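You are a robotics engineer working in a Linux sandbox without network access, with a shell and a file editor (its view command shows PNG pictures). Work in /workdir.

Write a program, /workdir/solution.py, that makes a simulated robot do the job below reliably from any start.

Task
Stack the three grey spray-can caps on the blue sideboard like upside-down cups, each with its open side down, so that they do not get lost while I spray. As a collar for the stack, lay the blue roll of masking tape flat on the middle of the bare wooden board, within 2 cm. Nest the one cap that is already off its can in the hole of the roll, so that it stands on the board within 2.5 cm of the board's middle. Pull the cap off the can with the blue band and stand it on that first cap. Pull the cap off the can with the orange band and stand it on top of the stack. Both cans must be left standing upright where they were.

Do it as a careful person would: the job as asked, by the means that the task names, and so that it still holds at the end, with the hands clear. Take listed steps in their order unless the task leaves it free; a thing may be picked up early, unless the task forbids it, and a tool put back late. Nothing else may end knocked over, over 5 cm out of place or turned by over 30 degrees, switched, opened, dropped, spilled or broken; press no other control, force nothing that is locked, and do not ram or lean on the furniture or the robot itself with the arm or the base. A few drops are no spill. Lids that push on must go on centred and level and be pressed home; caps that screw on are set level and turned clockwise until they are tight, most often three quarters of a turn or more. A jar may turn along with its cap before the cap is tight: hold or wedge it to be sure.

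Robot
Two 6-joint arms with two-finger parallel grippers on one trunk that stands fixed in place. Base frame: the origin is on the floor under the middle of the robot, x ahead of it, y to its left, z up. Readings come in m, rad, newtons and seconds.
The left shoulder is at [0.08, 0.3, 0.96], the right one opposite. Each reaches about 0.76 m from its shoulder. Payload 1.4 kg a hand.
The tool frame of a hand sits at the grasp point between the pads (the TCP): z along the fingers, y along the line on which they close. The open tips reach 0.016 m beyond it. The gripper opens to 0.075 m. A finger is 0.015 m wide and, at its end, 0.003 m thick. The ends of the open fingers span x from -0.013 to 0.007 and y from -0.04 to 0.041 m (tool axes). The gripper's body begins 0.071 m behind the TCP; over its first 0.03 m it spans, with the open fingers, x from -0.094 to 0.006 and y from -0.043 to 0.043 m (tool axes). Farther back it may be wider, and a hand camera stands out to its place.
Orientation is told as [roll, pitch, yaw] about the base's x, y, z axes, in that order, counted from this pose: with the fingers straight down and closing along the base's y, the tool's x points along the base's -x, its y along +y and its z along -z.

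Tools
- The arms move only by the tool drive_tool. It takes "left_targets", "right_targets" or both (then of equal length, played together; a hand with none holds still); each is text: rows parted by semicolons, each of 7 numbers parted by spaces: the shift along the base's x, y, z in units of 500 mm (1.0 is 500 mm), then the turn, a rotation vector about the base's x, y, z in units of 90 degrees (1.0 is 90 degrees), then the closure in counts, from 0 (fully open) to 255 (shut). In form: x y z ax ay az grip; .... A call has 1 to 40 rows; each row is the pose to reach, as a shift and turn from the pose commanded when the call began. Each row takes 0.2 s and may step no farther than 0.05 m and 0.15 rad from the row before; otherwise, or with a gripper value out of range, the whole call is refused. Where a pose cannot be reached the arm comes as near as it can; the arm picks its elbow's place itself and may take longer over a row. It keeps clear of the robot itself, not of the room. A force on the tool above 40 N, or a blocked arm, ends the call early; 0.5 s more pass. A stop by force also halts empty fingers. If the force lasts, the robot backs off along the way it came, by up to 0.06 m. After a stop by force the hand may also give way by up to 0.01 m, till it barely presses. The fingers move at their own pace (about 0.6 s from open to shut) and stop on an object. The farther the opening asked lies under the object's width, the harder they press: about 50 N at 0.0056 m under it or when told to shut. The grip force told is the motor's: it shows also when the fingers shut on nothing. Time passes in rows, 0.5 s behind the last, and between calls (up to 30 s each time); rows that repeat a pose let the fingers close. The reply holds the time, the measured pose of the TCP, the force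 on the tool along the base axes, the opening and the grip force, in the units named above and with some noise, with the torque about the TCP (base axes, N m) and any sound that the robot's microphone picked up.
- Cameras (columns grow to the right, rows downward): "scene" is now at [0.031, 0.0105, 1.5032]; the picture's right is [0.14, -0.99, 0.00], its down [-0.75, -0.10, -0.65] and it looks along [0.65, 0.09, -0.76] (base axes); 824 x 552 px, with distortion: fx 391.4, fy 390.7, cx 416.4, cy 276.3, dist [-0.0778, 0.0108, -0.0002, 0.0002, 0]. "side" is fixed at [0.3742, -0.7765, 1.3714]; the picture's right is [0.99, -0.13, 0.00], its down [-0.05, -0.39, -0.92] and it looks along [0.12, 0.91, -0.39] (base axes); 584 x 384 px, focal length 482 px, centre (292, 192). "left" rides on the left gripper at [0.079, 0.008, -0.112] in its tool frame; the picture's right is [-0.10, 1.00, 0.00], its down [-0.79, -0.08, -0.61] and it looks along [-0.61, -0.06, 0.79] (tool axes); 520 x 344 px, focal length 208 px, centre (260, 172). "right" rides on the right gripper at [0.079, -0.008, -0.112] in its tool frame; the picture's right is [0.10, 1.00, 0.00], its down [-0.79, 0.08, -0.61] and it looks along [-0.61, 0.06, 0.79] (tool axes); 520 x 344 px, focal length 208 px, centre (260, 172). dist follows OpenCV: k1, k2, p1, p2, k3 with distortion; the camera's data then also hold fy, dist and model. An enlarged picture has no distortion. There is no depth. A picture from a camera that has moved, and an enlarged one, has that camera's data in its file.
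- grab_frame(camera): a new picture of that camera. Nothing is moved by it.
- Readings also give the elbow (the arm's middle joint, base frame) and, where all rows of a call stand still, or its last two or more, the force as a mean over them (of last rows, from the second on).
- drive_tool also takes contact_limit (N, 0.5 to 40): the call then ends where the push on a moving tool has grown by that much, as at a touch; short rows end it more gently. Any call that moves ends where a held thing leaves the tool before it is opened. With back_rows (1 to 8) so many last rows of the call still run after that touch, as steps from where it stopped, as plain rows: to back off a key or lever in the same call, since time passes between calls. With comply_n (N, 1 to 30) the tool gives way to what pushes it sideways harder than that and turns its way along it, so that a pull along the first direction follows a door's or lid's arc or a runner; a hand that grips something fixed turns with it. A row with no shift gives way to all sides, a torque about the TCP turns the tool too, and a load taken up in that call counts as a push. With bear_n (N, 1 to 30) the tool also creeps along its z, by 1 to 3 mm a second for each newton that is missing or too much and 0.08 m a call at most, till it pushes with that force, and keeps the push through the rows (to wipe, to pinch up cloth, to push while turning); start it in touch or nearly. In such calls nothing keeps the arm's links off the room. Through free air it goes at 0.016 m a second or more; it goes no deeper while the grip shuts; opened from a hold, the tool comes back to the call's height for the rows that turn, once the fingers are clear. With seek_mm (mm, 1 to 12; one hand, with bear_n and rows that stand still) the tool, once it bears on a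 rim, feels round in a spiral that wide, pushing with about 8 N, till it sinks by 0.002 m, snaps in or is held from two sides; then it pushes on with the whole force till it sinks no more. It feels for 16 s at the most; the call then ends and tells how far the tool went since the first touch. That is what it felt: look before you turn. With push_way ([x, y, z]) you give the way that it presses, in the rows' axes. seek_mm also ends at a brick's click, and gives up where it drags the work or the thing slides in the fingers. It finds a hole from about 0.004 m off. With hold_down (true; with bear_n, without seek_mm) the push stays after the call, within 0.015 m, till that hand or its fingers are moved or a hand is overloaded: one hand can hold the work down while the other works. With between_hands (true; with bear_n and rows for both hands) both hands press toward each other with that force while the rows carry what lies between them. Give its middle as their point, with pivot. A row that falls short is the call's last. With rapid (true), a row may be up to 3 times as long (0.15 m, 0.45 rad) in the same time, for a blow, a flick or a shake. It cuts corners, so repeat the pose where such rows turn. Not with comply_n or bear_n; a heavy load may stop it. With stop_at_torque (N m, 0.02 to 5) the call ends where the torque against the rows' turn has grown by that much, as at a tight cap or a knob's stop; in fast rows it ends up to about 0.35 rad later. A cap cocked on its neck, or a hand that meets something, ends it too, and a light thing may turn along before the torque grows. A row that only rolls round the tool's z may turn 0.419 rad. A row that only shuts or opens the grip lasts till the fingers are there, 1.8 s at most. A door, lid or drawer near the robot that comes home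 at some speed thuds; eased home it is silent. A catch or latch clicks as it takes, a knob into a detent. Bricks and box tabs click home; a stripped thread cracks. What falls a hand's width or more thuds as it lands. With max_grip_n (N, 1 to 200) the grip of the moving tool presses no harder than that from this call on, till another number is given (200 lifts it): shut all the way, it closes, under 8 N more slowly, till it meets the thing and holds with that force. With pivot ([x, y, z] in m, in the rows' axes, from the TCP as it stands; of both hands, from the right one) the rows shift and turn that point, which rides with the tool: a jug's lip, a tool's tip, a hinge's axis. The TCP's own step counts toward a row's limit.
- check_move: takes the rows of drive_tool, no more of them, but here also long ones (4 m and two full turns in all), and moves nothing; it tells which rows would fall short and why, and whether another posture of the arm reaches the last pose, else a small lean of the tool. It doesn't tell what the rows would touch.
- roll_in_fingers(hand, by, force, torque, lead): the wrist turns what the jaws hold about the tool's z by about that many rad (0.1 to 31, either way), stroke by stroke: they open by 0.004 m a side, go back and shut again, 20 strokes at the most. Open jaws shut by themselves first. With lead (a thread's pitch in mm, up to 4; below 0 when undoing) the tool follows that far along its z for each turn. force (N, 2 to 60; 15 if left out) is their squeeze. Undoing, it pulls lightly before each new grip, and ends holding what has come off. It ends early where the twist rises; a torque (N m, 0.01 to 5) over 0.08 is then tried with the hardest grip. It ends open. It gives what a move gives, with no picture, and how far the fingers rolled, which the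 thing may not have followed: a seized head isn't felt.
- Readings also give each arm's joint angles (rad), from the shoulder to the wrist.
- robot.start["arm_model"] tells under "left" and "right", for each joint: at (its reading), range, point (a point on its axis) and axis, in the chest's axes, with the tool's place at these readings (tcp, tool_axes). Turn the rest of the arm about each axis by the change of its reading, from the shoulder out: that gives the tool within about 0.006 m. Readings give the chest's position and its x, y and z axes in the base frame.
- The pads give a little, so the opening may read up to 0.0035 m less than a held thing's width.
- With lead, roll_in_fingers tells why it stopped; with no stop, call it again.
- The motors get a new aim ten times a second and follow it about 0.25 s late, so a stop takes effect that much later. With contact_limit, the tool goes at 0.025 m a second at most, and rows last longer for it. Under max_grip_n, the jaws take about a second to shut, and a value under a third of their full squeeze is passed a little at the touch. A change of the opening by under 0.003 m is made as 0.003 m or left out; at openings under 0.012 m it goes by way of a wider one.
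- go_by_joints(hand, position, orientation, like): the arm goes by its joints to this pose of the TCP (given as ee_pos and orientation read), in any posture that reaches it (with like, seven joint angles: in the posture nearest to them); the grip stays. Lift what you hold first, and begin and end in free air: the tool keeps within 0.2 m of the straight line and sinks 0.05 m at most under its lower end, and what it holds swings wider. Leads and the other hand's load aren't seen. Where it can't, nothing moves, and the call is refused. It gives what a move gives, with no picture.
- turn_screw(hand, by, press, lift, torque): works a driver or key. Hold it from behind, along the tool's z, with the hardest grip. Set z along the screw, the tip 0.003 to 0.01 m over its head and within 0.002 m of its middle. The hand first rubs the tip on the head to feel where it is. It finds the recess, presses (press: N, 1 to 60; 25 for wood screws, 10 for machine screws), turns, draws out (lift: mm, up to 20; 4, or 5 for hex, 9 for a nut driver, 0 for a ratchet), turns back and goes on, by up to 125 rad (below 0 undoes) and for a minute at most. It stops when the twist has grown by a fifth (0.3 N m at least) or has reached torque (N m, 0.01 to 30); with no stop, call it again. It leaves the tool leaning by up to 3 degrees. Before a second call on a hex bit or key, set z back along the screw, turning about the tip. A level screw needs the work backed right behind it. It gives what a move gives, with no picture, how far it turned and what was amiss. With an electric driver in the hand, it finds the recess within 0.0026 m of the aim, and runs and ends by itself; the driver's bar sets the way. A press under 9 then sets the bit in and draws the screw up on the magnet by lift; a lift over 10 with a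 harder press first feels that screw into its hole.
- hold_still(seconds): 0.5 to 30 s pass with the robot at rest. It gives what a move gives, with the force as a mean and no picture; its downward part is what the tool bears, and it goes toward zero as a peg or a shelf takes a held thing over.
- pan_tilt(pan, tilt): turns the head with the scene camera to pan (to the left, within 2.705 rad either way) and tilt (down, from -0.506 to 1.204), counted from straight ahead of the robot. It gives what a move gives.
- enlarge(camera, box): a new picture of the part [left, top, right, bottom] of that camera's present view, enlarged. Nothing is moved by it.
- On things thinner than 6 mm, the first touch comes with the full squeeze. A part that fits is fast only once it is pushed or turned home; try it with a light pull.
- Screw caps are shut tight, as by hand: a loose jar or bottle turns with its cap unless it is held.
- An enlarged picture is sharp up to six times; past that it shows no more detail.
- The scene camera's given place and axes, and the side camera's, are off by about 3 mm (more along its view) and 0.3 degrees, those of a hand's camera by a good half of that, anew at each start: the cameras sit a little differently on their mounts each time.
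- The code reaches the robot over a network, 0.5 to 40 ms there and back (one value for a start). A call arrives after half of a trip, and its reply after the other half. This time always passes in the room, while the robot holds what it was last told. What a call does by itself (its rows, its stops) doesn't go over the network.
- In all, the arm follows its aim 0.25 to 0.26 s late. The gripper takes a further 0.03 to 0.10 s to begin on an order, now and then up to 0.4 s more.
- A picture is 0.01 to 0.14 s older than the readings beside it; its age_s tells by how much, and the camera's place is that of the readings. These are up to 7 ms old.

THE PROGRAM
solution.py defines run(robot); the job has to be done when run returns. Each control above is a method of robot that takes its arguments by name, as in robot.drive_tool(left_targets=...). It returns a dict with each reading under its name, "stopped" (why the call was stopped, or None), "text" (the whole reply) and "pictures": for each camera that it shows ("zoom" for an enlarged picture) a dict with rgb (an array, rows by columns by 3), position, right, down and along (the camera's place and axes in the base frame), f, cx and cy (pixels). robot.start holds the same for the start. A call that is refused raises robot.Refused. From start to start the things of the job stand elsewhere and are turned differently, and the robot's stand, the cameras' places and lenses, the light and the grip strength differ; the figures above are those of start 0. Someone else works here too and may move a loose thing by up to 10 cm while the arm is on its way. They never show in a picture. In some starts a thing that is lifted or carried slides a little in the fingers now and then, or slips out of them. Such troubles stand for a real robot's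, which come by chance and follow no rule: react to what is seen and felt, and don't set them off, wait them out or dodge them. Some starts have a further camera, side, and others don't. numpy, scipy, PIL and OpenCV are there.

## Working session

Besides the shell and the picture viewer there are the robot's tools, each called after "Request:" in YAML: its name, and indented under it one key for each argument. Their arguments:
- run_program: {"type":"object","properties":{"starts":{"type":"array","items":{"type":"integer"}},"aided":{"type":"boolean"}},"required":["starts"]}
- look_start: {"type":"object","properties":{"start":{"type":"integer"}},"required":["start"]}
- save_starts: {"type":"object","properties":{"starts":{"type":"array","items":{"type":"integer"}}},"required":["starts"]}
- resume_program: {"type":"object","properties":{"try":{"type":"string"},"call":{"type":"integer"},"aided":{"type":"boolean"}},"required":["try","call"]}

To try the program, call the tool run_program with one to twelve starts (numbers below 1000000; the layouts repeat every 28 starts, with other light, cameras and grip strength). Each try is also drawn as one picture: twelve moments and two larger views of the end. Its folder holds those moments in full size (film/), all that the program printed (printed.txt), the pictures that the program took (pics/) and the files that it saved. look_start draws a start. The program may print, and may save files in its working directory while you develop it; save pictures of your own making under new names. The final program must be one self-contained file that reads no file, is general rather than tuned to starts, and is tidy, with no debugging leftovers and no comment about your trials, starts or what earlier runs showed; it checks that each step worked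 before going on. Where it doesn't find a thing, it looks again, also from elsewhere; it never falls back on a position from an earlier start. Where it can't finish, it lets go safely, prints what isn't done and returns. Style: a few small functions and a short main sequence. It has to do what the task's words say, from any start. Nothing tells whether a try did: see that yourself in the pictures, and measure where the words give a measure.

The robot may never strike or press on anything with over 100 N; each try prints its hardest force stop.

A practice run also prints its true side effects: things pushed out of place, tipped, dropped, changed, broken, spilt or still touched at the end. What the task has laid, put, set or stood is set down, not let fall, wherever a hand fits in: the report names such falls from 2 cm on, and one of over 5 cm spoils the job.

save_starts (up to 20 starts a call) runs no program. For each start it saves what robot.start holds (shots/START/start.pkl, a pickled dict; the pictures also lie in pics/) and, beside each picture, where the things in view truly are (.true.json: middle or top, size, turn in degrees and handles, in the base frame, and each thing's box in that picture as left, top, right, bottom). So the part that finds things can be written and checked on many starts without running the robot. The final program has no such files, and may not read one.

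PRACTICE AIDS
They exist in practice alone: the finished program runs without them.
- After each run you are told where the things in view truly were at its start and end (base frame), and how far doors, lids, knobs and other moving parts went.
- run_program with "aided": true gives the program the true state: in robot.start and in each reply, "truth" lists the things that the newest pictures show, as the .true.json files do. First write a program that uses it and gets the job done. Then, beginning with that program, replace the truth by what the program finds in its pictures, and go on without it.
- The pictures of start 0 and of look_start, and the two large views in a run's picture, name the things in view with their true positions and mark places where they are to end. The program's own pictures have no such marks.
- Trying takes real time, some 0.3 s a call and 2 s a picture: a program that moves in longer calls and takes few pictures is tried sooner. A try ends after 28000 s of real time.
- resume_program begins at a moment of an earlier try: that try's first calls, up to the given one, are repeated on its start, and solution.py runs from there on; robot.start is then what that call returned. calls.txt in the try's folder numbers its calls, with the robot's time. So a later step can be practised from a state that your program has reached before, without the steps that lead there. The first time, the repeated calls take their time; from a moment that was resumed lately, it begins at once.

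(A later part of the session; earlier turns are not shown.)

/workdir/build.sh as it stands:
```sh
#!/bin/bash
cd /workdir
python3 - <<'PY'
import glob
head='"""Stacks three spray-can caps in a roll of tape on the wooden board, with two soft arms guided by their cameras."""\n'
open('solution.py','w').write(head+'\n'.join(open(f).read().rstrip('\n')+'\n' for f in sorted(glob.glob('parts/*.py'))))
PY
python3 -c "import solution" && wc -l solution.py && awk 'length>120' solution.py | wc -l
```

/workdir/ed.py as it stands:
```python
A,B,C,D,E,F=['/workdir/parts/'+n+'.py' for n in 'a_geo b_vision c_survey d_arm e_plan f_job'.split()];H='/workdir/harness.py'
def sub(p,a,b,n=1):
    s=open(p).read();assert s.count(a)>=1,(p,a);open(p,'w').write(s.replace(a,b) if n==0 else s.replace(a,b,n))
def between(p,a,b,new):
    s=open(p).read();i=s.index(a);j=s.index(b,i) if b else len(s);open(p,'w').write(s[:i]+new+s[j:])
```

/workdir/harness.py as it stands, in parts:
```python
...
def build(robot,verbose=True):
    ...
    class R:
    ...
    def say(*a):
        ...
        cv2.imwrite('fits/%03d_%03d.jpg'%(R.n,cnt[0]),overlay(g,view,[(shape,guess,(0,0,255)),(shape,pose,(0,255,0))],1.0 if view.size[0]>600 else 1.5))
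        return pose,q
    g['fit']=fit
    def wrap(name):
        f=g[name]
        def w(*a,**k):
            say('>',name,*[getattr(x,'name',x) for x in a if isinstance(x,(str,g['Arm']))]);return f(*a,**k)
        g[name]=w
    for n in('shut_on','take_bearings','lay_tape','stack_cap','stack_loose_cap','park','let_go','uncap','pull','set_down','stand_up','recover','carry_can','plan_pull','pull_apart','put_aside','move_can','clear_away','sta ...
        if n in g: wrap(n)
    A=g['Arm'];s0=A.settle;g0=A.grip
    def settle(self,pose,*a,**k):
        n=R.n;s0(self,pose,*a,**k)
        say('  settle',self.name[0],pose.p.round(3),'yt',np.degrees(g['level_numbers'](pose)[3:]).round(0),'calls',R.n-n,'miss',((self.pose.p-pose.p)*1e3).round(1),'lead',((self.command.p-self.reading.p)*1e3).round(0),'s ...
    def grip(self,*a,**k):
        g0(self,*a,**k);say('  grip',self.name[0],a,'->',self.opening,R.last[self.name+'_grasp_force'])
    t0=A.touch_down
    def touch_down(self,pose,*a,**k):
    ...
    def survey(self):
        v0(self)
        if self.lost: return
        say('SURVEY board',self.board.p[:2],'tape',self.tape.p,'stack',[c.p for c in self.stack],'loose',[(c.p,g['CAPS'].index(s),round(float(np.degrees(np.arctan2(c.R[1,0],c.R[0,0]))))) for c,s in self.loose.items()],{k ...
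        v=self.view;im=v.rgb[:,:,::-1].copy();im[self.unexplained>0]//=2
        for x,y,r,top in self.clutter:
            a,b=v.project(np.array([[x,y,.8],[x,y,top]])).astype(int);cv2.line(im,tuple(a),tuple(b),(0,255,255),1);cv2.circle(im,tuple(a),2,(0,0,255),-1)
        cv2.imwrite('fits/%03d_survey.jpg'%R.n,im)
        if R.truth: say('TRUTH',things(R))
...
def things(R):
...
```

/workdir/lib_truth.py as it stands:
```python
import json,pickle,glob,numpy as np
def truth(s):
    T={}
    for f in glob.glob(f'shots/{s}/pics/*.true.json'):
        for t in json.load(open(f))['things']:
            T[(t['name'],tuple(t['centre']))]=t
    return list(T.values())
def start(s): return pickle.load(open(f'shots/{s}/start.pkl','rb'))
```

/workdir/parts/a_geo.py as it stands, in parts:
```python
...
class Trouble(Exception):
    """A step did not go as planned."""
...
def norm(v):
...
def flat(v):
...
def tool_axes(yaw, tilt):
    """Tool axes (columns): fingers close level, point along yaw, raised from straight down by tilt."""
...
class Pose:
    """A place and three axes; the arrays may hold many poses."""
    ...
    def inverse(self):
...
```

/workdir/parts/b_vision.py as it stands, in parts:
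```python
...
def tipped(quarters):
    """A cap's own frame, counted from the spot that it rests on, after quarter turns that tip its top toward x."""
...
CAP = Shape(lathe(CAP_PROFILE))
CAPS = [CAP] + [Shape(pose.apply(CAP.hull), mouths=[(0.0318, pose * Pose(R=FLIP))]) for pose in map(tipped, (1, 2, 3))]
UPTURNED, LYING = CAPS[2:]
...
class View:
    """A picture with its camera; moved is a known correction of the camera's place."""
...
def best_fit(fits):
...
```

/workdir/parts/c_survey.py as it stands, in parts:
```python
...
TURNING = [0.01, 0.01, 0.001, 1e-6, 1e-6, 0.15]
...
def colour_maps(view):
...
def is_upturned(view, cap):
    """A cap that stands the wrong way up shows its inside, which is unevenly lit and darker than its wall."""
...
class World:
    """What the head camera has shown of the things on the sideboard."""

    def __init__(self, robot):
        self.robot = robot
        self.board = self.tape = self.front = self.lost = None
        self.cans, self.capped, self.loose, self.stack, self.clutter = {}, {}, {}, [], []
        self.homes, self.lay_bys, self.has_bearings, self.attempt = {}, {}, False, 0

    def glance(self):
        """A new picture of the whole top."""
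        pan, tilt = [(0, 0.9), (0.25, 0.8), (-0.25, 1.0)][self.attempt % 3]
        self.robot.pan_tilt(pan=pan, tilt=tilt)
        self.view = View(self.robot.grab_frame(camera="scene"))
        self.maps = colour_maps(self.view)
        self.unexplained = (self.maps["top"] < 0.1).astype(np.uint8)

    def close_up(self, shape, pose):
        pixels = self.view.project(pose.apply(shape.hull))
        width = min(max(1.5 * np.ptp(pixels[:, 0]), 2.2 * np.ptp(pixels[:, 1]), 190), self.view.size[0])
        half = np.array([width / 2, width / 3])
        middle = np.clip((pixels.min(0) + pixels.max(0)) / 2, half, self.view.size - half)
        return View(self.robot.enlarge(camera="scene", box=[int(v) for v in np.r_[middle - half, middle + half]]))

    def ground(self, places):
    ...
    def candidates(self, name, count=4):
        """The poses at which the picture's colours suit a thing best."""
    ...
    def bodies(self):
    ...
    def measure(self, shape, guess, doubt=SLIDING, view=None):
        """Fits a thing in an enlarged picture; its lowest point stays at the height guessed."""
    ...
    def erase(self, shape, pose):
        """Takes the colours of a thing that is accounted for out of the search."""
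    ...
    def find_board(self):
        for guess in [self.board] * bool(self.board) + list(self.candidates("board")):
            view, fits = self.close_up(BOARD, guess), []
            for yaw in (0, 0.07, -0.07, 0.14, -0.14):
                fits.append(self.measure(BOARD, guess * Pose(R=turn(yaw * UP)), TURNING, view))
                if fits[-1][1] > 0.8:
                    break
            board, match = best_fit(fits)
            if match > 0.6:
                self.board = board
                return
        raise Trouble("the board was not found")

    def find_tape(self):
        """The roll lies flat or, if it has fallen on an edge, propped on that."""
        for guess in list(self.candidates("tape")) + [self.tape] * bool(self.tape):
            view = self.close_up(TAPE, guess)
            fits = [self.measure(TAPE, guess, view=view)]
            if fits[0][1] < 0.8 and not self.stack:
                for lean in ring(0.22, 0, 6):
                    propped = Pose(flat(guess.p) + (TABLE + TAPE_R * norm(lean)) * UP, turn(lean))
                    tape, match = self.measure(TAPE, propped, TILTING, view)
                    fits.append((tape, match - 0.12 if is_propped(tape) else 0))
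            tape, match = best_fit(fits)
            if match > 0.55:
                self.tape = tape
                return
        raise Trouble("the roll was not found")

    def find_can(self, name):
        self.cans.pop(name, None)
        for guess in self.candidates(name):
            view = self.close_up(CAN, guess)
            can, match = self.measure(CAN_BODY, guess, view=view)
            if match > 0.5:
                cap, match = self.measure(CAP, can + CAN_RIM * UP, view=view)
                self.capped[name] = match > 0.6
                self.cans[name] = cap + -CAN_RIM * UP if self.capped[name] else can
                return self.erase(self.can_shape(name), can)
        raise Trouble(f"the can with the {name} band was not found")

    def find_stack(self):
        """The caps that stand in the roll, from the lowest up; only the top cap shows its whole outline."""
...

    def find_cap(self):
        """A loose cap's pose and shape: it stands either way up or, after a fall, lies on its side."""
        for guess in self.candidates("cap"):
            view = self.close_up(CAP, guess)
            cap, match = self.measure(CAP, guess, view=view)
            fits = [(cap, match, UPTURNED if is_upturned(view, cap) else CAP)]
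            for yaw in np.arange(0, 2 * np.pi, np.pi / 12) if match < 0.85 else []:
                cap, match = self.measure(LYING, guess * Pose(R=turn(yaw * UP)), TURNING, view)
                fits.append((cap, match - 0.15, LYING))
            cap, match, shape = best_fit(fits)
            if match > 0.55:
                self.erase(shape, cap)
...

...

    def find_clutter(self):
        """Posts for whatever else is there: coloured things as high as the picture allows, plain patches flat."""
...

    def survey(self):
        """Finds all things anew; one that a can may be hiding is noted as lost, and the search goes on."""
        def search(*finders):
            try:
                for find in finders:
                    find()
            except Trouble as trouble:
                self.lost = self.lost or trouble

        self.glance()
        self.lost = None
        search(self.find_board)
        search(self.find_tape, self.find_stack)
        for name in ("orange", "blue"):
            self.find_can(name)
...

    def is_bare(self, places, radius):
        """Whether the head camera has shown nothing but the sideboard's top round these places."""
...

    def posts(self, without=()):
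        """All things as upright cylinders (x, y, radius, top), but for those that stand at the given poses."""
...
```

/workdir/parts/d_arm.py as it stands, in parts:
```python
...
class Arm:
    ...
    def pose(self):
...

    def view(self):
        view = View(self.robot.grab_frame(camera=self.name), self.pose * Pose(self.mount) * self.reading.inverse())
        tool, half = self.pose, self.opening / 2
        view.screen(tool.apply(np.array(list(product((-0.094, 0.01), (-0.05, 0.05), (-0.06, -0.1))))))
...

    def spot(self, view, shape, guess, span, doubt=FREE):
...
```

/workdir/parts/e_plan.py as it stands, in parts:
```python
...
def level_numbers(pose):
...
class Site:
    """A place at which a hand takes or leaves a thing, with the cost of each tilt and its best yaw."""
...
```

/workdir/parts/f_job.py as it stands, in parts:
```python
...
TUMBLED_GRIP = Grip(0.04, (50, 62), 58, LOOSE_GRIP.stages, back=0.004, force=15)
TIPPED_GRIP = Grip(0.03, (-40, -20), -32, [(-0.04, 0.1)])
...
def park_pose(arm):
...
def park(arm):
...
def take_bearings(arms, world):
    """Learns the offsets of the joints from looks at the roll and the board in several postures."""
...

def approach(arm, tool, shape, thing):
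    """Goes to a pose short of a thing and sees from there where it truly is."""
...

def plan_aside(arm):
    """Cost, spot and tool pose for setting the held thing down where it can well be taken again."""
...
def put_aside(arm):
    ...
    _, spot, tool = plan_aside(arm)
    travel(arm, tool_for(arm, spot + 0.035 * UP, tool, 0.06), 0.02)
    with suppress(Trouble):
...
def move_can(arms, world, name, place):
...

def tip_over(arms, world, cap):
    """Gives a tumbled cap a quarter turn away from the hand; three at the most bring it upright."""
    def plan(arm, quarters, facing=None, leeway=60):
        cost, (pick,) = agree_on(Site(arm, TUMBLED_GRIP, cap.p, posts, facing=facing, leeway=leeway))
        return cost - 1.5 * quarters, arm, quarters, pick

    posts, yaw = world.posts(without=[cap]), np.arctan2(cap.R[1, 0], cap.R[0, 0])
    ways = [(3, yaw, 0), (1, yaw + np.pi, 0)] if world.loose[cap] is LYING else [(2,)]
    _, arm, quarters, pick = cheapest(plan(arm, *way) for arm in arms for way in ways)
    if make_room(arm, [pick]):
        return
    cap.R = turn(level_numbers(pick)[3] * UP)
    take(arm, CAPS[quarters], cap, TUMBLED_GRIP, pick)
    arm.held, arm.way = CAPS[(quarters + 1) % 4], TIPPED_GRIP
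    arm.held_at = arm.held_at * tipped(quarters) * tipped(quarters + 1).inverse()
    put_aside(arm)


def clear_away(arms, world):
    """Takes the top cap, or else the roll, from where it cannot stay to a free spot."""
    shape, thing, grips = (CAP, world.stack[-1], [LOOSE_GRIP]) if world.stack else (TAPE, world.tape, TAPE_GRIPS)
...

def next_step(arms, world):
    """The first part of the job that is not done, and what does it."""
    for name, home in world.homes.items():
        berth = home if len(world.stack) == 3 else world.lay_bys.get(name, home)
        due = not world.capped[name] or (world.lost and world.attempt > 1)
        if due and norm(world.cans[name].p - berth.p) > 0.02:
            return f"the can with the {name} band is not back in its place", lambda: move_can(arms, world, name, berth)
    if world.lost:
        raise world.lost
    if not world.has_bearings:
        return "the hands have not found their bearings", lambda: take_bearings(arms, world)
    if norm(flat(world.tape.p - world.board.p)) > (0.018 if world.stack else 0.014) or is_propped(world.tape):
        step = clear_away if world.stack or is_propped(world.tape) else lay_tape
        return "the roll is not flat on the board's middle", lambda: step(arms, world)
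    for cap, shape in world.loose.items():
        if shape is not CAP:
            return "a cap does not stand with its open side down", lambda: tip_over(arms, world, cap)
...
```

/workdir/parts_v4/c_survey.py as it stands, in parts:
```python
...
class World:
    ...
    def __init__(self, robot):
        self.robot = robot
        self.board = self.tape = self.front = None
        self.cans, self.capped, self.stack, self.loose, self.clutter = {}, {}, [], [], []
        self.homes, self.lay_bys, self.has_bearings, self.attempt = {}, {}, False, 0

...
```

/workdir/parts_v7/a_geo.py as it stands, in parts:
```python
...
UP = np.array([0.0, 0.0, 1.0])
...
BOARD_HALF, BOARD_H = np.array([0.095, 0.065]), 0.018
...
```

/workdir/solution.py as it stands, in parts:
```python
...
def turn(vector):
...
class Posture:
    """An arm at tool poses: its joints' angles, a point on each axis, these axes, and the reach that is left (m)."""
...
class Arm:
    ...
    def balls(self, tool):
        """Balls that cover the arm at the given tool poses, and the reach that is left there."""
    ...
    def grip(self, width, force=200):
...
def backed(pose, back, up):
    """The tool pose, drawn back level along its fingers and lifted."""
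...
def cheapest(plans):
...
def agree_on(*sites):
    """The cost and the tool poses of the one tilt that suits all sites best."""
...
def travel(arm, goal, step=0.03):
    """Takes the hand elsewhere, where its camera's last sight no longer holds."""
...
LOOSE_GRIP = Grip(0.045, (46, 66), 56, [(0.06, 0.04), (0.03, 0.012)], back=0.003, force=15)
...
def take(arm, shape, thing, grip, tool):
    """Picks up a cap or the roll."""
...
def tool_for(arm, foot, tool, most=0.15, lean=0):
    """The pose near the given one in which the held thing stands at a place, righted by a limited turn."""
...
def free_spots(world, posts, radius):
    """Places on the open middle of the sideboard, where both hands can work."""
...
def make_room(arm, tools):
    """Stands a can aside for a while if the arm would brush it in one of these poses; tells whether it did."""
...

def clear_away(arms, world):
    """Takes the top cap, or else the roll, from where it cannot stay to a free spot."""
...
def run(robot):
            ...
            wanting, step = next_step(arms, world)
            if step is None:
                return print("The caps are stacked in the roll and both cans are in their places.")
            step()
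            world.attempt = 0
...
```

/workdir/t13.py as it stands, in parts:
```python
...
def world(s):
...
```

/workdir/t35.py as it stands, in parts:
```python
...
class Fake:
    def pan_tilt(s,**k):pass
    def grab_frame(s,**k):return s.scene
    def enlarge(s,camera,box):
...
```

```bash
cd /workdir; cat > t44.py <<'EOF'
from t13 import *
from multiprocessing import Pool
def job(s):
    w,arms=world(s);w.tape=Pose(w.board.p+BOARD_H*UP);w.stack=[w.tape];w.loose={};w.capped['blue']=False;out='%2d'%s
    for arm in arms:
        for q in (2,3):
            arm.opening=0.061;tool=TUMBLED_GRIP.pose(0,np.radians(58));arm.reading=arm.command=Pose([.45,0,.85])*tool
            arm.held_at=tool.inverse()*tipped(q)*tipped(q+1).inverse();arm.held=CAPS[(q+1)%4];arm.way=TIPPED_GRIP
            t=time.time();c,spot,put=plan_aside(arm)
            ag=Site(arm.other,TUMBLED_GRIP,spot,w.posts(),facing=level_numbers(put)[3],leeway=0).costs.min()
            out+=' | %s%d c%4.1f ag%4.1f %s y%3d t%3d %.0fs'%(arm.name[0],q,c,min(ag,99),spot[:2].round(2),*np.degrees(level_numbers(put)[3:]).round(),time.time()-t)
        arm.held=None;arm.reading=arm.command=park_pose(arm)
    return out
with Pool(2) as p:
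    for o in p.imap(job,range(28)): print(o,flush=True)
EOF
OMP_NUM_THREADS=1 python3 t44.py
```

```text
 0 | l2 c 0.3 ag 0.0 [0.41 0.04] y 75 t-32 2s | l3 c 0.3 ag 0.0 [0.41 0.04] y 75 t-32 16s | r2 c 0.5 ag 0.0 [ 0.41 -0.04] y-75 t-32 2s | r3 c 0.5 ag 0.0 [ 0.41 -0.04] y-75 t-32 14s
 1 | l2 c 0.3 ag 0.0 [0.43 0.04] y 75 t-32 1s | l3 c 0.3 ag 0.0 [0.43 0.04] y 75 t-32 12s | r2 c 0.7 ag 0.0 [0.47 0.  ] y-75 t-32 1s | r3 c 0.7 ag 0.0 [0.47 0.  ] y-75 t-32 11s
 2 | l2 c 0.3 ag 0.0 [0.4  0.16] y 90 t-32 1s | l3 c 0.4 ag 3.1 [0.4  0.04] y 75 t-32 8s | r2 c 1.8 ag 0.0 [0.4  0.04] y-60 t-32 1s | r3 c 1.8 ag 0.0 [0.4  0.04] y-60 t-32 8s
 3 | l2 c14.0 ag 6.4 [ 0.45 -0.08] y 75 t-20 1s | l3 c 7.6 ag 6.4 [ 0.45 -0.08] y 75 t-20 6s | r2 c50.0 ag14.5 [ 0.45 -0.12] y-90 t-32 0s | r3 c14.9 ag55.3 [0.45 0.  ] y-75 t-20 5s
 4 | l2 c 3.7 ag 0.0 [ 0.46 -0.08] y 75 t-28 0s | l3 c 3.7 ag 0.0 [ 0.46 -0.08] y 75 t-28 5s | r2 c 0.6 ag 0.1 [ 0.46 -0.12] y-90 t-32 0s | r3 c 0.5 ag 0.1 [ 0.46 -0.12] y-90 t-32 5s
 5 | l2 c 0.4 ag 0.0 [0.44 0.  ] y 75 t-32 1s | l3 c 0.4 ag 0.0 [0.44 0.  ] y 75 t-32 10s | r2 c 4.4 ag 0.2 [0.44 0.08] y-75 t-24 1s | r3 c 4.2 ag 0.2 [0.44 0.08] y-75 t-24 11s
 6 | l2 c 6.8 ag 2.5 [ 0.42 -0.08] y 75 t-32 1s | l3 c 2.6 ag46.4 [ 0.46 -0.08] y 75 t-32 7s | r2 c 8.4 ag 0.8 [0.42 0.  ] y-60 t-20 1s | r3 c 3.6 ag48.8 [0.42 0.04] y-75 t-24 8s
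 7 | l2 c 0.3 ag 0.0 [0.44 0.04] y 75 t-32 1s | l3 c 0.3 ag 0.0 [0.44 0.04] y 75 t-32 11s | r2 c 1.2 ag 0.2 [ 0.4  -0.12] y-90 t-32 1s | r3 c 1.0 ag 0.2 [ 0.4  -0.12] y-90 t-32 11s
 8 | l2 c 0.6 ag 0.0 [0.45 0.  ] y 75 t-32 1s | l3 c 0.6 ag 0.0 [0.45 0.  ] y 75 t-32 11s | r2 c 4.2 ag 0.0 [0.41 0.  ] y-60 t-22 1s | r3 c 2.1 ag49.6 [0.45 0.04] y-75 t-28 12s
 9 | l2 c 6.1 ag 1.9 [0.44 0.  ] y 75 t-20 0s | l3 c 1.9 ag 9.3 [ 0.44 -0.04] y 75 t-30 6s | r2 c 2.3 ag 0.0 [0.44 0.  ] y-75 t-22 1s | r3 c 2.3 ag 0.0 [0.44 0.  ] y-75 t-22 7s
10 | l2 c 6.9 ag 0.3 [0.41 0.  ] y 60 t-32 1s | l3 c 1.5 ag50.4 [ 0.45 -0.04] y 75 t-32 9s | r2 c 5.2 ag 0.3 [0.41 0.  ] y-60 t-32 1s | r3 c 1.4 ag51.5 [0.45 0.04] y-75 t-32 8s
11 | l2 c 0.3 ag 0.0 [0.45 0.  ] y 75 t-32 1s | l3 c 0.3 ag 0.0 [0.45 0.  ] y 75 t-32 12s | r2 c 0.3 ag 0.0 [ 0.41 -0.16] y-90 t-32 1s | r3 c 0.4 ag 0.0 [ 0.41 -0.16] y-90 t-32 12s
12 | l2 c 0.3 ag 0.0 [0.46 0.  ] y 75 t-32 1s | l3 c 0.3 ag 0.0 [0.46 0.  ] y 75 t-32 10s | r2 c 0.3 ag 0.0 [0.46 0.  ] y-75 t-32 1s | r3 c 0.3 ag 0.0 [0.46 0.  ] y-75 t-32 11s
13 | l2 c 0.8 ag 0.0 [0.46 0.  ] y 75 t-32 1s | l3 c 0.8 ag 0.0 [0.46 0.  ] y 75 t-32 11s | r2 c 3.8 ag 0.1 [0.46 0.08] y-75 t-28 1s | r3 c 3.7 ag 0.1 [0.46 0.08] y-75 t-28 11s
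14 | l2 c 8.8 ag 7.1 [0.45 0.08] y 75 t-28 1s | l3 c 0.9 ag30.8 [0.45 0.04] y 75 t-32 7s | r2 c52.4 ag 0.0 [0.45 0.12] y-75 t-20 1s | r3 c 8.2 ag55.6 [ 0.45 -0.16] y-90 t-20 7s
15 | l2 c 2.5 ag 0.0 [ 0.46 -0.08] y 75 t-32 1s | l3 c 2.5 ag 0.0 [ 0.46 -0.08] y 75 t-32 10s | r2 c 0.5 ag 0.0 [ 0.46 -0.12] y-90 t-32 1s | r3 c 0.5 ag 0.0 [ 0.46 -0.12] y-90 t-32 10s
16 | l2 c 1.0 ag 0.0 [0.48 0.12] y 90 t-32 1s | l3 c 0.3 ag21.7 [0.4  0.04] y 75 t-32 12s | r2 c 1.5 ag 0.0 [0.48 0.  ] y-75 t-32 1s | r3 c 1.5 ag 0.0 [0.48 0.  ] y-75 t-32 11s
17 | l2 c 2.5 ag 0.0 [ 0.48 -0.04] y 75 t-32 1s | l3 c 2.5 ag 0.0 [ 0.48 -0.04] y 75 t-32 7s | r2 c 4.7 ag 2.1 [ 0.44 -0.04] y-75 t-20 1s | r3 c 1.6 ag51.7 [0.44 0.04] y-75 t-32 7s
18 | l2 c 6.5 ag 2.6 [ 0.42 -0.04] y 60 t-30 1s | l3 c 2.8 ag61.7 [ 0.45 -0.08] y 75 t-32 6s | r2 c 1.7 ag 1.1 [0.45 0.  ] y-75 t-32 1s | r3 c 0.6 ag 1.1 [0.45 0.  ] y-75 t-32 7s
19 | l2 c 0.3 ag 0.0 [0.41 0.16] y 90 t-32 1s | l3 c 0.3 ag 5.6 [0.41 0.04] y 75 t-32 12s | r2 c 1.5 ag 0.0 [0.45 0.04] y-75 t-32 1s | r3 c 1.5 ag 0.0 [0.45 0.04] y-75 t-32 11s
20 | l2 c 0.3 ag 0.0 [0.44 0.04] y 75 t-32 1s | l3 c 0.3 ag 0.0 [0.44 0.04] y 75 t-32 11s | r2 c 0.5 ag 0.0 [ 0.4  -0.12] y-90 t-32 1s | r3 c 0.6 ag 0.0 [ 0.4  -0.12] y-90 t-32 10s
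21 | l2 c 0.6 ag 0.3 [0.41 0.2 ] y 90 t-32 1s | l3 c 0.4 ag24.4 [0.41 0.16] y 90 t-32 8s | r2 c 7.9 ag 0.0 [0.49 0.04] y-75 t-36 1s | r3 c 8.2 ag 0.0 [0.49 0.04] y-75 t-36 9s
22 | l2 c34.9 ag 3.3 [ 0.41 -0.08] y 60 t-34 1s | l3 c 9.9 ag51.0 [0.41 0.2 ] y 90 t-20 5s | r2 c25.4 ag21.2 [ 0.41 -0.04] y-60 t-32 0s | r3 c 2.9 ag46.9 [ 0.45 -0.04] y-75 t-32 5s
23 | l2 c 0.3 ag 0.0 [0.41 0.16] y 90 t-32 1s | l3 c 0.4 ag 0.0 [0.41 0.16] y 90 t-32 12s | r2 c 0.4 ag 0.0 [ 0.41 -0.16] y-90 t-32 1s | r3 c 0.5 ag 0.0 [ 0.41 -0.16] y-90 t-32 13s
24 | l2 c 2.8 ag 0.3 [0.54 0.04] y 90 t-32 1s | l3 c 0.4 ag13.1 [0.46 0.  ] y 75 t-32 11s | r2 c 3.0 ag 0.5 [0.46 0.08] y-75 t-32 1s | r3 c 2.5 ag 0.5 [0.46 0.08] y-75 t-32 12s
25 | l2 c 2.5 ag 0.2 [ 0.46 -0.04] y 75 t-28 1s | l3 c 2.3 ag 0.2 [ 0.46 -0.04] y 75 t-28 6s | r2 c 3.6 ag 0.2 [0.46 0.04] y-75 t-22 1s | r3 c 2.5 ag 1.2 [0.46 0.08] y-75 t-32 5s
26 | l2 c10.1 ag 0.0 [0.5 0. ] y 75 t-40 1s | l3 c 2.6 ag26.6 [ 0.46 -0.08] y 75 t-32 8s | r2 c 4.0 ag 0.3 [ 0.5  -0.04] y-90 t-30 1s | r3 c 0.6 ag58.8 [0.42 0.  ] y-75 t-32 8s
27 | l2 c 0.7 ag 0.3 [0.46 0.  ] y 75 t-32 1s | l3 c 0.4 ag 0.3 [0.46 0.  ] y 75 t-32 9s | r2 c 7.9 ag 0.0 [ 0.46 -0.04] y-90 t-36 1s | r3 c 1.5 ag11.8 [ 0.46 -0.16] y-90 t-30 9s
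```

```bash
cd /workdir; python3 - <<'EOF'
from ed import *
between(F,'def plan_aside(arm):','    travel(arm, tool_for(arm, spot + 0.035', '''def plan_aside(arm, shape, grip, tilt, posts):
    """Cost, spot and tool pose for setting down a thing that is held at a tilt, where it can well be taken again."""
    def plan(spot, way):
        site = Site(arm, grip, spot, posts, **way)
        costs = site.costs + 8 * abs(grip.tilts - tilt)
        if shape is LYING:
            again = Site(arm.other, TUMBLED_GRIP, spot, posts, **way).costs.min()
        else:
            again = sum(Site(one, LOOSE_GRIP, spot, posts).costs.min() for one in (arm, arm.other))
        return costs.min() + again + abs(spot[1]), spot, site.pose(costs.argmin())

    across = [dict(facing=yaw, leeway=0) for yaw in arm.side * np.radians([60, 75, 90])]
    return cheapest(plan(spot, way) for spot in free_spots(arm.world, posts, shape.radius)
                    for way in (across if grip is TIPPED_GRIP else [{}]))


def put_aside(arm):
    """Sets the held cap or roll down on a free spot."""
    tilt = level_numbers(tool_for(arm, UP, arm.pose, np.pi))[4]
    _, spot, tool = plan_aside(arm, arm.held, arm.way, tilt, arm.world.posts())
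''')
between(F,'def tip_over(arms, world, cap):','def clear_away','''def tip_over(arms, world, cap):
    """Gives a tumbled cap a quarter turn away from the hand; three at the most bring it upright."""
    def plan(arm, quarters, facing=None, leeway=60):
        cost, (pick,) = agree_on(Site(arm, TUMBLED_GRIP, cap.p, posts, facing=facing, leeway=leeway))
        more, _, put = plan_aside(arm, CAPS[(quarters + 1) % 4], TIPPED_GRIP, level_numbers(pick)[4] - np.pi / 2, posts)
        return cost + 0.1 * more - 1.5 * quarters, arm, quarters, pick, put

    posts, yaw = world.posts(without=[cap]), np.arctan2(cap.R[1, 0], cap.R[0, 0])
    ways = [(3, yaw, 0), (1, yaw + np.pi, 0)] if world.loose[cap] is LYING else [(2,)]
    _, arm, quarters, pick, put = cheapest(plan(arm, *way) for arm in arms for way in ways)
    if make_room(arm, [pick, put, backed(put, *TIPPED_GRIP.stages[0])]):
        return
    cap.R = turn(level_numbers(pick)[3] * UP)
    take(arm, CAPS[quarters], cap, TUMBLED_GRIP, pick)
    arm.held, arm.way = CAPS[(quarters + 1) % 4], TIPPED_GRIP
    arm.held_at = arm.held_at * tipped(quarters) * tipped(quarters + 1).inverse()
    put_aside(arm)


''')
EOF
./build.sh; cp good_051.py solution.py
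python3 - <<'EOF'
import sys; sys.path.insert(0,'/workdir')
from PIL import Image
import glob
fs=sorted(glob.glob('/workdir/runs/060_start19/pics/*scene.png'));print(fs[-3:])
print(len(glob.glob('/workdir/runs/060_start19/pics/*')))
EOF
grep -n "T (" runs/060_start19/log.txt | tail -4 | cut -c1-200; grep -n "Setback" runs/060_start19/log.txt | head; grep -n "Setback\|Tip" runs/060_start13/log.txt | head -20; grep "TIP3 scene \[ *0.6[23]" runs/060_start13/log.txt | sort -k14 | awk '{print $NF}' | sort -n | tail -3
```

```text
1507 solution.py
0
['/workdir/runs/060_start19/pics/397_scene.png', '/workdir/runs/060_start19/pics/409_scene.png', '/workdir/runs/060_start19/pics/421_scene.png']
364
452:#279 372s     T ('spray ', [0.625, 0.198, 0.89], 1)
453:#280 373s     T ('spray ', [0.626, 0.198, 0.89], 1)
454:#281 374s     T ('spray ', [0.627, 0.198, 0.889], 0)
455:#284 376s     T ('spray ', [0.626, 0.198, 0.889], 0)
293:#224 278s Setback: the right hand has lost what it held.
571:#302 390s Setback: not all caps were found.
683:#313 422s Setback: not all caps were found.
795:#324 456s Setback: not all caps were found.
907:#335 488s Setback: not all caps were found.
1019:#346 517s Setback: not all caps were found.
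1131:#357 553s Setback: not all caps were found.
1243:#368 586s Setback: not all caps were found.
1355:#379 620s Setback: not all caps were found.
1467:#390 659s Setback: not all caps were found.
156:#114 156s Setback: the held thing left the tool.
199:#155 205s Setback: the held thing left the tool.
241:#166 216s Tip 3 [ 0.587 -0.019  0.8  ] -157
297:#213 287s Tip 2 [0.463 0.08  0.8  ] 0
375:#272 359s Tip 3 [0.454 0.005 0.8  ] 71
590:#457 594s Setback: the right hand has lost what it held.
873:#545 716s Setback: not all caps were found.
985:#556 746s Setback: not all caps were found.
1097:#567 778s Setback: not all caps were found.
1211:#578 815s Tip 3 [0.63  0.394 0.8  ] -48
1217:#580 857s Setback: the left hand does not see the thing where it was.
1330:#592 865s Setback: not all caps were found.
1442:#603 898s Setback: not all caps were found.
1556:#614 932s Tip 3 [0.63  0.394 0.8  ] -48
1562:#616 970s Setback: the left hand does not see the thing where it was.
1675:#628 978s Setback: not all caps were found.
1787:#639 1013s Setback: not all caps were found.
0.70
0.71
0.72
```

View /workdir/runs/060_start19/pics/421_scene.png

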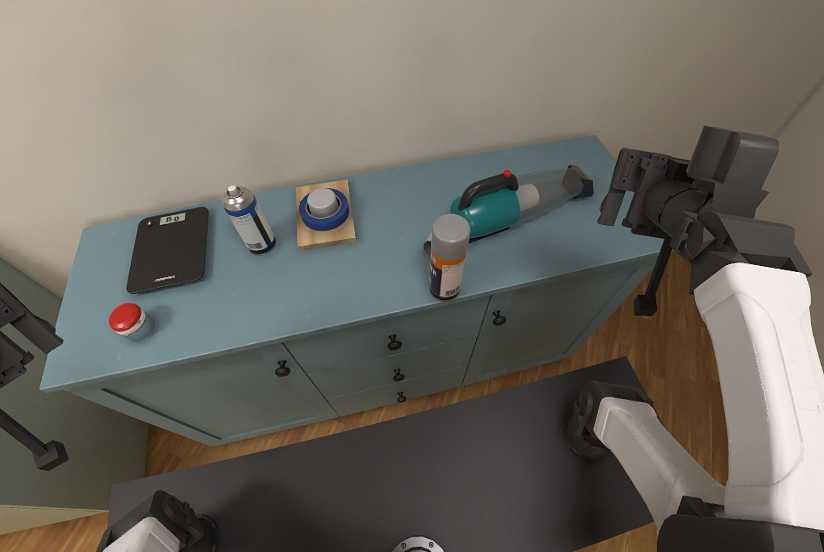

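```bash
cd /workdir; grep -h "TIP3 scene" runs/060_start{3,6,11,13,21}/log.txt | awk '{print $1, $NF}' | sort -k1,1 -k2,2n | awk '{m[$1]=$2} END{for(k in m) print m[k]}' | sort -n | tr '\n' ' '; ls runs/060_start19/pics | grep -v "scene\|zoom\|json" | tail -3
```

```text
0.21 0.21 0.21 0.21 0.21 0.21 0.21 0.21 0.21 0.21 0.21 0.21 0.21 0.21 0.21 0.21 0.21 0.21 0.22 0.22 0.22 0.22 0.22 0.24 0.25 0.26 0.26 0.28 0.29 0.29 0.29 0.29 0.29 0.29 0.30 0.30 0.30 0.30 0.30 0.31 0.31 0.32 0.32 0.32 0.32 0.32 0.32 0.33 0.33 0.33 0.33 0.33 0.33 0.33 0.33 0.35 0.35 0.35 0.36 0.37 0.38 0.38 0.38 0.38 0.39 0.39 0.40 0.40 0.40 0.40 0.42 0.42 0.43 0.44 0.44 0.45 0.46 0.48 0.49 0.49 0.50 0.55 0.58 0.58 0.60 0.65 0.66 0.68 0.68 0.68 0.68 0.68 0.68 0.70 0.71 0.89 0.96 0.97 0.97 0.98 0.98 0.98 0.98 0.98 0.98 0.99 1.00 1.00 1.00 275_left.png
278_left.png
283_left.png
```

```bash
cd /workdir; cp -r parts parts_v8; python3 - <<'EOF'
from ed import *
sub(C,'''    """What the head camera has shown of the things on the sideboard."""''','''    """What the cameras have shown of the things on the sideboard."""''')
sub(C,'''        self.board = self.tape = self.front = self.lost = None
        self.cans, self.capped, self.loose, self.stack, self.clutter = {}, {}, {}, [], []
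''','''        self.board = self.tape = self.front = None
        self.cans, self.capped, self.loose, self.stack, self.clutter, self.lost = {}, {}, {}, [], [], []
''')
between(C,'    def glance(self):','    def close_up','''    def take_in(self, camera, moved=Pose()):
        """Takes the picture to search in; moved is a known correction of the camera's place."""
        self.camera, self.moved = camera, moved
        self.view = View(self.robot.grab_frame(camera=camera), moved)
        self.maps = colour_maps(self.view)
        self.unexplained = (self.maps["top"] < 0.1).astype(np.uint8)

    def glance(self):
        """A new picture of the whole top from the head, which turns elsewhere after each setback."""
        pan, tilt = [(0, 0.9), (0.25, 0.8), (-0.25, 1.0)][self.attempt % 3]
        self.robot.pan_tilt(pan=pan, tilt=tilt)
        self.take_in("scene")

''')
sub(C,'''        return View(self.robot.enlarge(camera="scene", box=[int(v) for v in np.r_[middle - half, middle + half]]))
''','''        box = [int(v) for v in np.r_[middle - half, middle + half]]
        return View(self.robot.enlarge(camera=self.camera, box=box), self.moved)
''')
sub(C,'''                self.board = board
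                return
        raise Trouble("the board was not found")
''','''                self.board = board
                return
        self.lost.append("the board")
''')
sub(C,'''                self.tape = tape
                return
        raise Trouble("the roll was not found")
''','''                self.tape = tape
                return self.find_stack()
        self.lost.append("the roll")
''')
sub(C,'''        raise Trouble(f"the can with the {name} band was not found")
''','''        self.lost.append(f"the can with the {name} band")
''')
between(C,'    def find_cap(self):','    def find_clutter','''    def lacks_cap(self):
        return len(self.stack) + len(self.loose) + sum(self.capped.values()) < 3

    def measure_cap(self, guess):
        """A loose cap's pose, match and shape: it stands either way up or, after a fall, lies on its side."""
        view = self.close_up(CAP, guess)
        cap, match = self.measure(CAP, guess, view=view)
        fits = [(cap, match, UPTURNED if is_upturned(view, cap) else CAP)]
        for yaw in np.arange(0, 2 * np.pi, np.pi / 12) if match < 0.85 else []:
            cap, match = self.measure(LYING, guess * Pose(R=turn(yaw * UP)), TURNING, view)
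            fits.append((cap, match - 0.15 if match > 0.8 else 0, LYING))
        return best_fit(fits)

    def find_loose(self):
        """The caps that are neither stacked nor on a can."""
        for guess in self.candidates("cap") if self.lacks_cap() else []:
            cap, match, shape = self.measure_cap(guess)
            if match > 0.55:
                self.loose[cap] = shape
                self.erase(shape, cap)
                return self.find_loose()

''')
between(C,'    def survey(self):','    def is_bare','''    def survey(self):
        """Finds all things anew with the head camera, and notes which are lost."""
        self.glance()
        self.lost = []
        self.find_board()
        self.find_tape()
        self.find_can("orange")
        self.find_can("blue")
        if not self.lost:
            self.find_loose()
            if self.front is None:
                self.find_clutter()

''')
sub(D,'''    def view(self):
        view = View(self.robot.grab_frame(camera=self.name), self.pose * Pose(self.mount) * self.reading.inverse())
''','''    def camera_error(self):
        """The move from where the hand's camera is read to where it truly is."""
        return self.pose * Pose(self.mount) * self.reading.inverse()

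    def view(self):
        view = View(self.robot.grab_frame(camera=self.name), self.camera_error())
''')
sub(F,'''def approach(arm, tool, shape, thing):''','''def look_behind_cans(arms, world):
    """Seeks the caps that the head camera does not show from both sides, with the hands' cameras."""
    for arm in arms:
        if world.lacks_cap():
            travel(arm, Pose([0.36, 0.4 * arm.side, 1.06], tool_axes(-0.6 * arm.side, 0.55)))
            world.take_in(arm.name, arm.camera_error())
            for shape, pose in world.bodies():
                world.erase(shape, pose)
            world.find_loose()
            park(arm)
    world.glance()


def approach(arm, tool, shape, thing):''')
between(F,'def next_step(arms, world):','    if norm(flat(world.tape.p - world.board.p))','''def next_step(arms, world):
    """The first part of the job that is not done, and what does it."""
    for name, home in world.homes.items():
        berth = home if len(world.stack) == 3 else world.lay_bys.get(name, home)
        due = not world.capped[name] or ((world.lost or world.lacks_cap()) and world.attempt > 1)
        if due and len(world.cans) == 2 and norm(world.cans[name].p - berth.p) > 0.02:
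            return f"the can with the {name} band is not back in its place", lambda: move_can(arms, world, name, berth)
    if world.lost:
        raise Trouble(f"{world.lost[0]} was not found")
    if not world.has_bearings:
        return "the hands have not found their bearings", lambda: take_bearings(arms, world)
    if world.lacks_cap():
        look_behind_cans(arms, world)
    if world.lacks_cap():
        raise Trouble("a cap was not found")
''')
EOF
grep -n "lost" parts/*.py
```

```text
parts/c_survey.py:72:        self.cans, self.capped, self.loose, self.stack, self.clutter, self.lost = {}, {}, {}, [], [], []
parts/c_survey.py:170:        self.lost.append("the board")
parts/c_survey.py:186:        self.lost.append("the roll")
parts/c_survey.py:198:        self.lost.append(f"the can with the {name} band")
parts/c_survey.py:252:        """Finds all things anew with the head camera, and notes which are lost."""
parts/c_survey.py:254:        self.lost = []
parts/c_survey.py:259:        if not self.lost:
parts/d_arm.py:262:            raise Trouble(f"the {self.name} hand has lost what it held")
parts/f_job.py:44:    if world.lost or max(norm(world.tape.p - tape.p), norm(world.board.p - board.p)) > 0.008:
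parts/f_job.py:427:        due = not world.capped[name] or ((world.lost or world.lacks_cap()) and world.attempt > 1)
parts/f_job.py:430:    if world.lost:
parts/f_job.py:431:        raise Trouble(f"{world.lost[0]} was not found")
parts/f_job.py:489:    print(f"The job is not done: {world.lost or wanting}.")
```

```bash
cd /workdir; python3 - <<'EOF'
from ed import *
sub(C,'''        if not self.lost:
            self.find_loose()
            if self.front is None:
                self.find_clutter()
''','''        self.find_loose()
        if not self.lost and self.front is None:
            self.find_clutter()
''')
between(F,'def next_step(arms, world):','    if norm(flat(world.tape.p - world.board.p))','''def next_step(arms, world):
    """The first part of the job that is not done, and what does it; a can out of its place may hide things."""
    stuck = (world.lost or world.lacks_cap()) and world.attempt > 1
    if stuck or len(world.stack) == 3:
        world.lay_bys.clear()
    for name, home in world.homes.items():
        berth = world.lay_bys.get(name, home)
        if (stuck or not world.capped[name]) and len(world.cans) == 2 and norm(world.cans[name].p - berth.p) > 0.02:
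            return f"the can with the {name} band is not back in its place", lambda: move_can(arms, world, name, berth)
    if world.lost:
        return f"{world.lost[0]} was not found", None
    if not world.has_bearings:
        return "the hands have not found their bearings", lambda: take_bearings(arms, world)
    if world.lacks_cap() and not look_behind_cans(arms, world):
        return "a cap was not found", None
''')
sub(F,'''            park(arm)
    world.glance()
''','''            park(arm)
    world.glance()
    return not world.lacks_cap()
''')
sub(F,'''    """Seeks the caps that the head camera does not show from both sides, with the hands' cameras."""''','''    """Seeks missing caps from both sides with the hands' cameras; tells whether all are found."""''')
sub(F,'''            if step is None:
                return print("The caps are stacked in the roll and both cans are in their places.")
''','''            if wanting is None:
                return print("The caps are stacked in the roll and both cans are in their places.")
            if step is None:
                raise Trouble(wanting)
''')
sub(F,'''    print(f"The job is not done: {world.lost or wanting}.")''','''    print(f"The job is not done: {wanting}, and the stack has {len(world.stack)} of its three caps.")''')
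sub(H,"for n in('shut_on',","for n in('look_behind_cans','make_room','shut_on',")
sub(H,"        if self.lost: return\n","        if self.lost or self.lacks_cap(): return say('LOST',self.lost,self.lacks_cap())\n")
EOF
./build.sh; cp good_051.py solution.py
cat > t45.py <<'EOF'
from t13 import *
w,arms=world(0)
for a in arms:
  for p,y,t in [((0.36,0.4,1.06),0.6,0.55),((0.33,0.46,1.08),0.6,0.55),((0.33,0.46,1.08),0.7,0.6),((0.36,0.44,1.08),0.7,0.6),((0.36,0.44,1.08),0.6,0.65),((0.36,0.44,1.06),0.9,0.55)]:
    P=Pose([p[0],p[1]*a.side,p[2]],tool_axes(-y*a.side,t));print(a.name,p,y,t,a.balls(P)[2].round(3),np.degrees(Posture(a.side,P).angles).round())
EOF
python3 t45.py
```

```text
1532 solution.py
0
left (0.36, 0.4, 1.06) 0.6 0.55 0.021 [26.  1. 86. 76. 27. 56.]
left (0.33, 0.46, 1.08) 0.6 0.55 -0.001 [39.  7. 75. 89. 30. 71.]
left (0.33, 0.46, 1.08) 0.7 0.6 -0.007 [41.  8. 73. 92. 34. 79.]
left (0.36, 0.44, 1.08) 0.7 0.6 -0.0 [35. 10. 72. 88. 33. 72.]
left (0.36, 0.44, 1.08) 0.6 0.65 0.01 [36.  6. 77. 82. 35. 65.]
left (0.36, 0.44, 1.06) 0.9 0.55 -0.007 [33. 13. 71. 92. 31. 84.]
right (0.36, 0.4, 1.06) 0.6 0.55 0.021 [-26.   1.  86.  76. -27. -56.]
right (0.33, 0.46, 1.08) 0.6 0.55 -0.001 [-39.   7.  75.  89. -30. -71.]
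right (0.33, 0.46, 1.08) 0.7 0.6 -0.007 [-41.   8.  73.  92. -34. -79.]
right (0.36, 0.44, 1.08) 0.7 0.6 -0.0 [-35.  10.  72.  88. -33. -72.]
right (0.36, 0.44, 1.08) 0.6 0.65 0.01 [-36.   6.  77.  82. -35. -65.]
right (0.36, 0.44, 1.06) 0.9 0.55 -0.007 [-33.  13.  71.  92. -31. -84.]
```

```bash
cd /workdir; cat > t45.py <<'EOF'
from t13 import *
w,arms=world(0);a=arms[0]
for p,y,t in [((0.35,0.4,1.06),0.5,0.7),((0.36,0.4,1.06),0.6,0.7),((0.36,0.4,1.06),0.6,0.75),((0.36,0.38,1.06),0.6,0.7),((0.34,0.4,1.06),0.5,0.65)]:
    P=Pose([p[0],p[1]*a.side,p[2]],tool_axes(-y*a.side,t));print(a.name,p,y,t,a.balls(P)[2].round(3),np.degrees(Posture(a.side,P).angles).round())
EOF
python3 t45.py
python3 - <<'EOF'
from ed import *
sub(F,'Pose([0.36, 0.4 * arm.side, 1.06], tool_axes(-0.6 * arm.side, 0.55))','Pose([0.36, 0.4 * arm.side, 1.06], tool_axes(-0.6 * arm.side, 0.7))')
EOF
cat > stub_hide.py <<'EOF'
"""dev only: stands the loose cap behind a can, then has the job's first steps find it"""
import sys; sys.path.insert(0,'/workdir')
import harness, numpy as np, cv2
def run(robot):
    g,robot=harness.build(robot);g['LOG'][0]=0
    say=g['say'];Trouble=g['Trouble'];Pose=g['Pose'];UP=g['UP'];R=g['RR'];Site=g['Site'];G=g['LOOSE_GRIP']
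    world=g['World'](robot)
    arms=left,right=g['Arm'](robot,world,'left'),g['Arm'](robot,world,'right')
    left.other,right.other=right,left
    g['unfold'](arms);world.survey();g['take_bearings'](arms,world)
    def truth(): return [t for t in harness.things(R) if t[0]=='lid' and t[1][2]<0.9]
    for name in ('blue','orange'):
      try:
        cap=next(iter(world.loose));can=world.cans[name];posts=world.posts(without=[cap]);plans=[]
        for d in (0.085,0.1,0.12):
            spot=can.p+d*g['unit'](g['flat'](can.p-[0.03,0,0]))
            if g['gap_to_posts'](spot[None]+0.01*UP,0.034,posts)<0.005 or spot[0]>0.7: continue
            plans+=[(*g['agree_on'](Site(a,G,cap.p,posts),Site(a,G,spot,posts)),a,spot) for a in arms]
        if plans and g['cheapest'](plans)[0]<4:
            c,(pick,put),arm,spot=g['cheapest'](plans)
            g['take'](arm,g['CAP'],cap,G,pick);g['travel'](arm,g['aim'](arm,spot+0.035*UP,put));arm.touch_down(g['aim'](arm,spot,put));world.loose[Pose(spot)]=g['CAP'];g['let_go'](arm)
            g['free_hands'](arms)
        else: say('Not hidden behind',name)
        world.survey();say('Now',name,'lacks',world.lacks_cap(),truth())
        for arm in arms:
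            world.loose={};g['look_behind_cans']([arm],world)
            say('Tells',arm.name,[(c.p.round(3),g['CAPS'].index(s)) for c,s in world.loose.items()])
        world.survey();g['look_behind_cans'](arms,world)
      except (Trouble,robot.Refused,StopIteration) as t:
        say('Setback',t);g['free_hands'](arms);world.survey();g['look_behind_cans'](arms,world)
EOF
cp stub_hide.py solution.py
```

```text
left (0.35, 0.4, 1.06) 0.5 0.7 0.036 [31. -7. 96. 67. 34. 52.]
left (0.36, 0.4, 1.06) 0.6 0.7 0.03 [30. -2. 92. 71. 36. 58.]
left (0.36, 0.4, 1.06) 0.6 0.75 0.033 [32. -4. 94. 69. 39. 59.]
left (0.36, 0.38, 1.06) 0.6 0.7 0.035 [27. -5. 95. 68. 34. 54.]
left (0.34, 0.4, 1.06) 0.5 0.65 0.031 [30. -7. 95. 70. 31. 53.]
```

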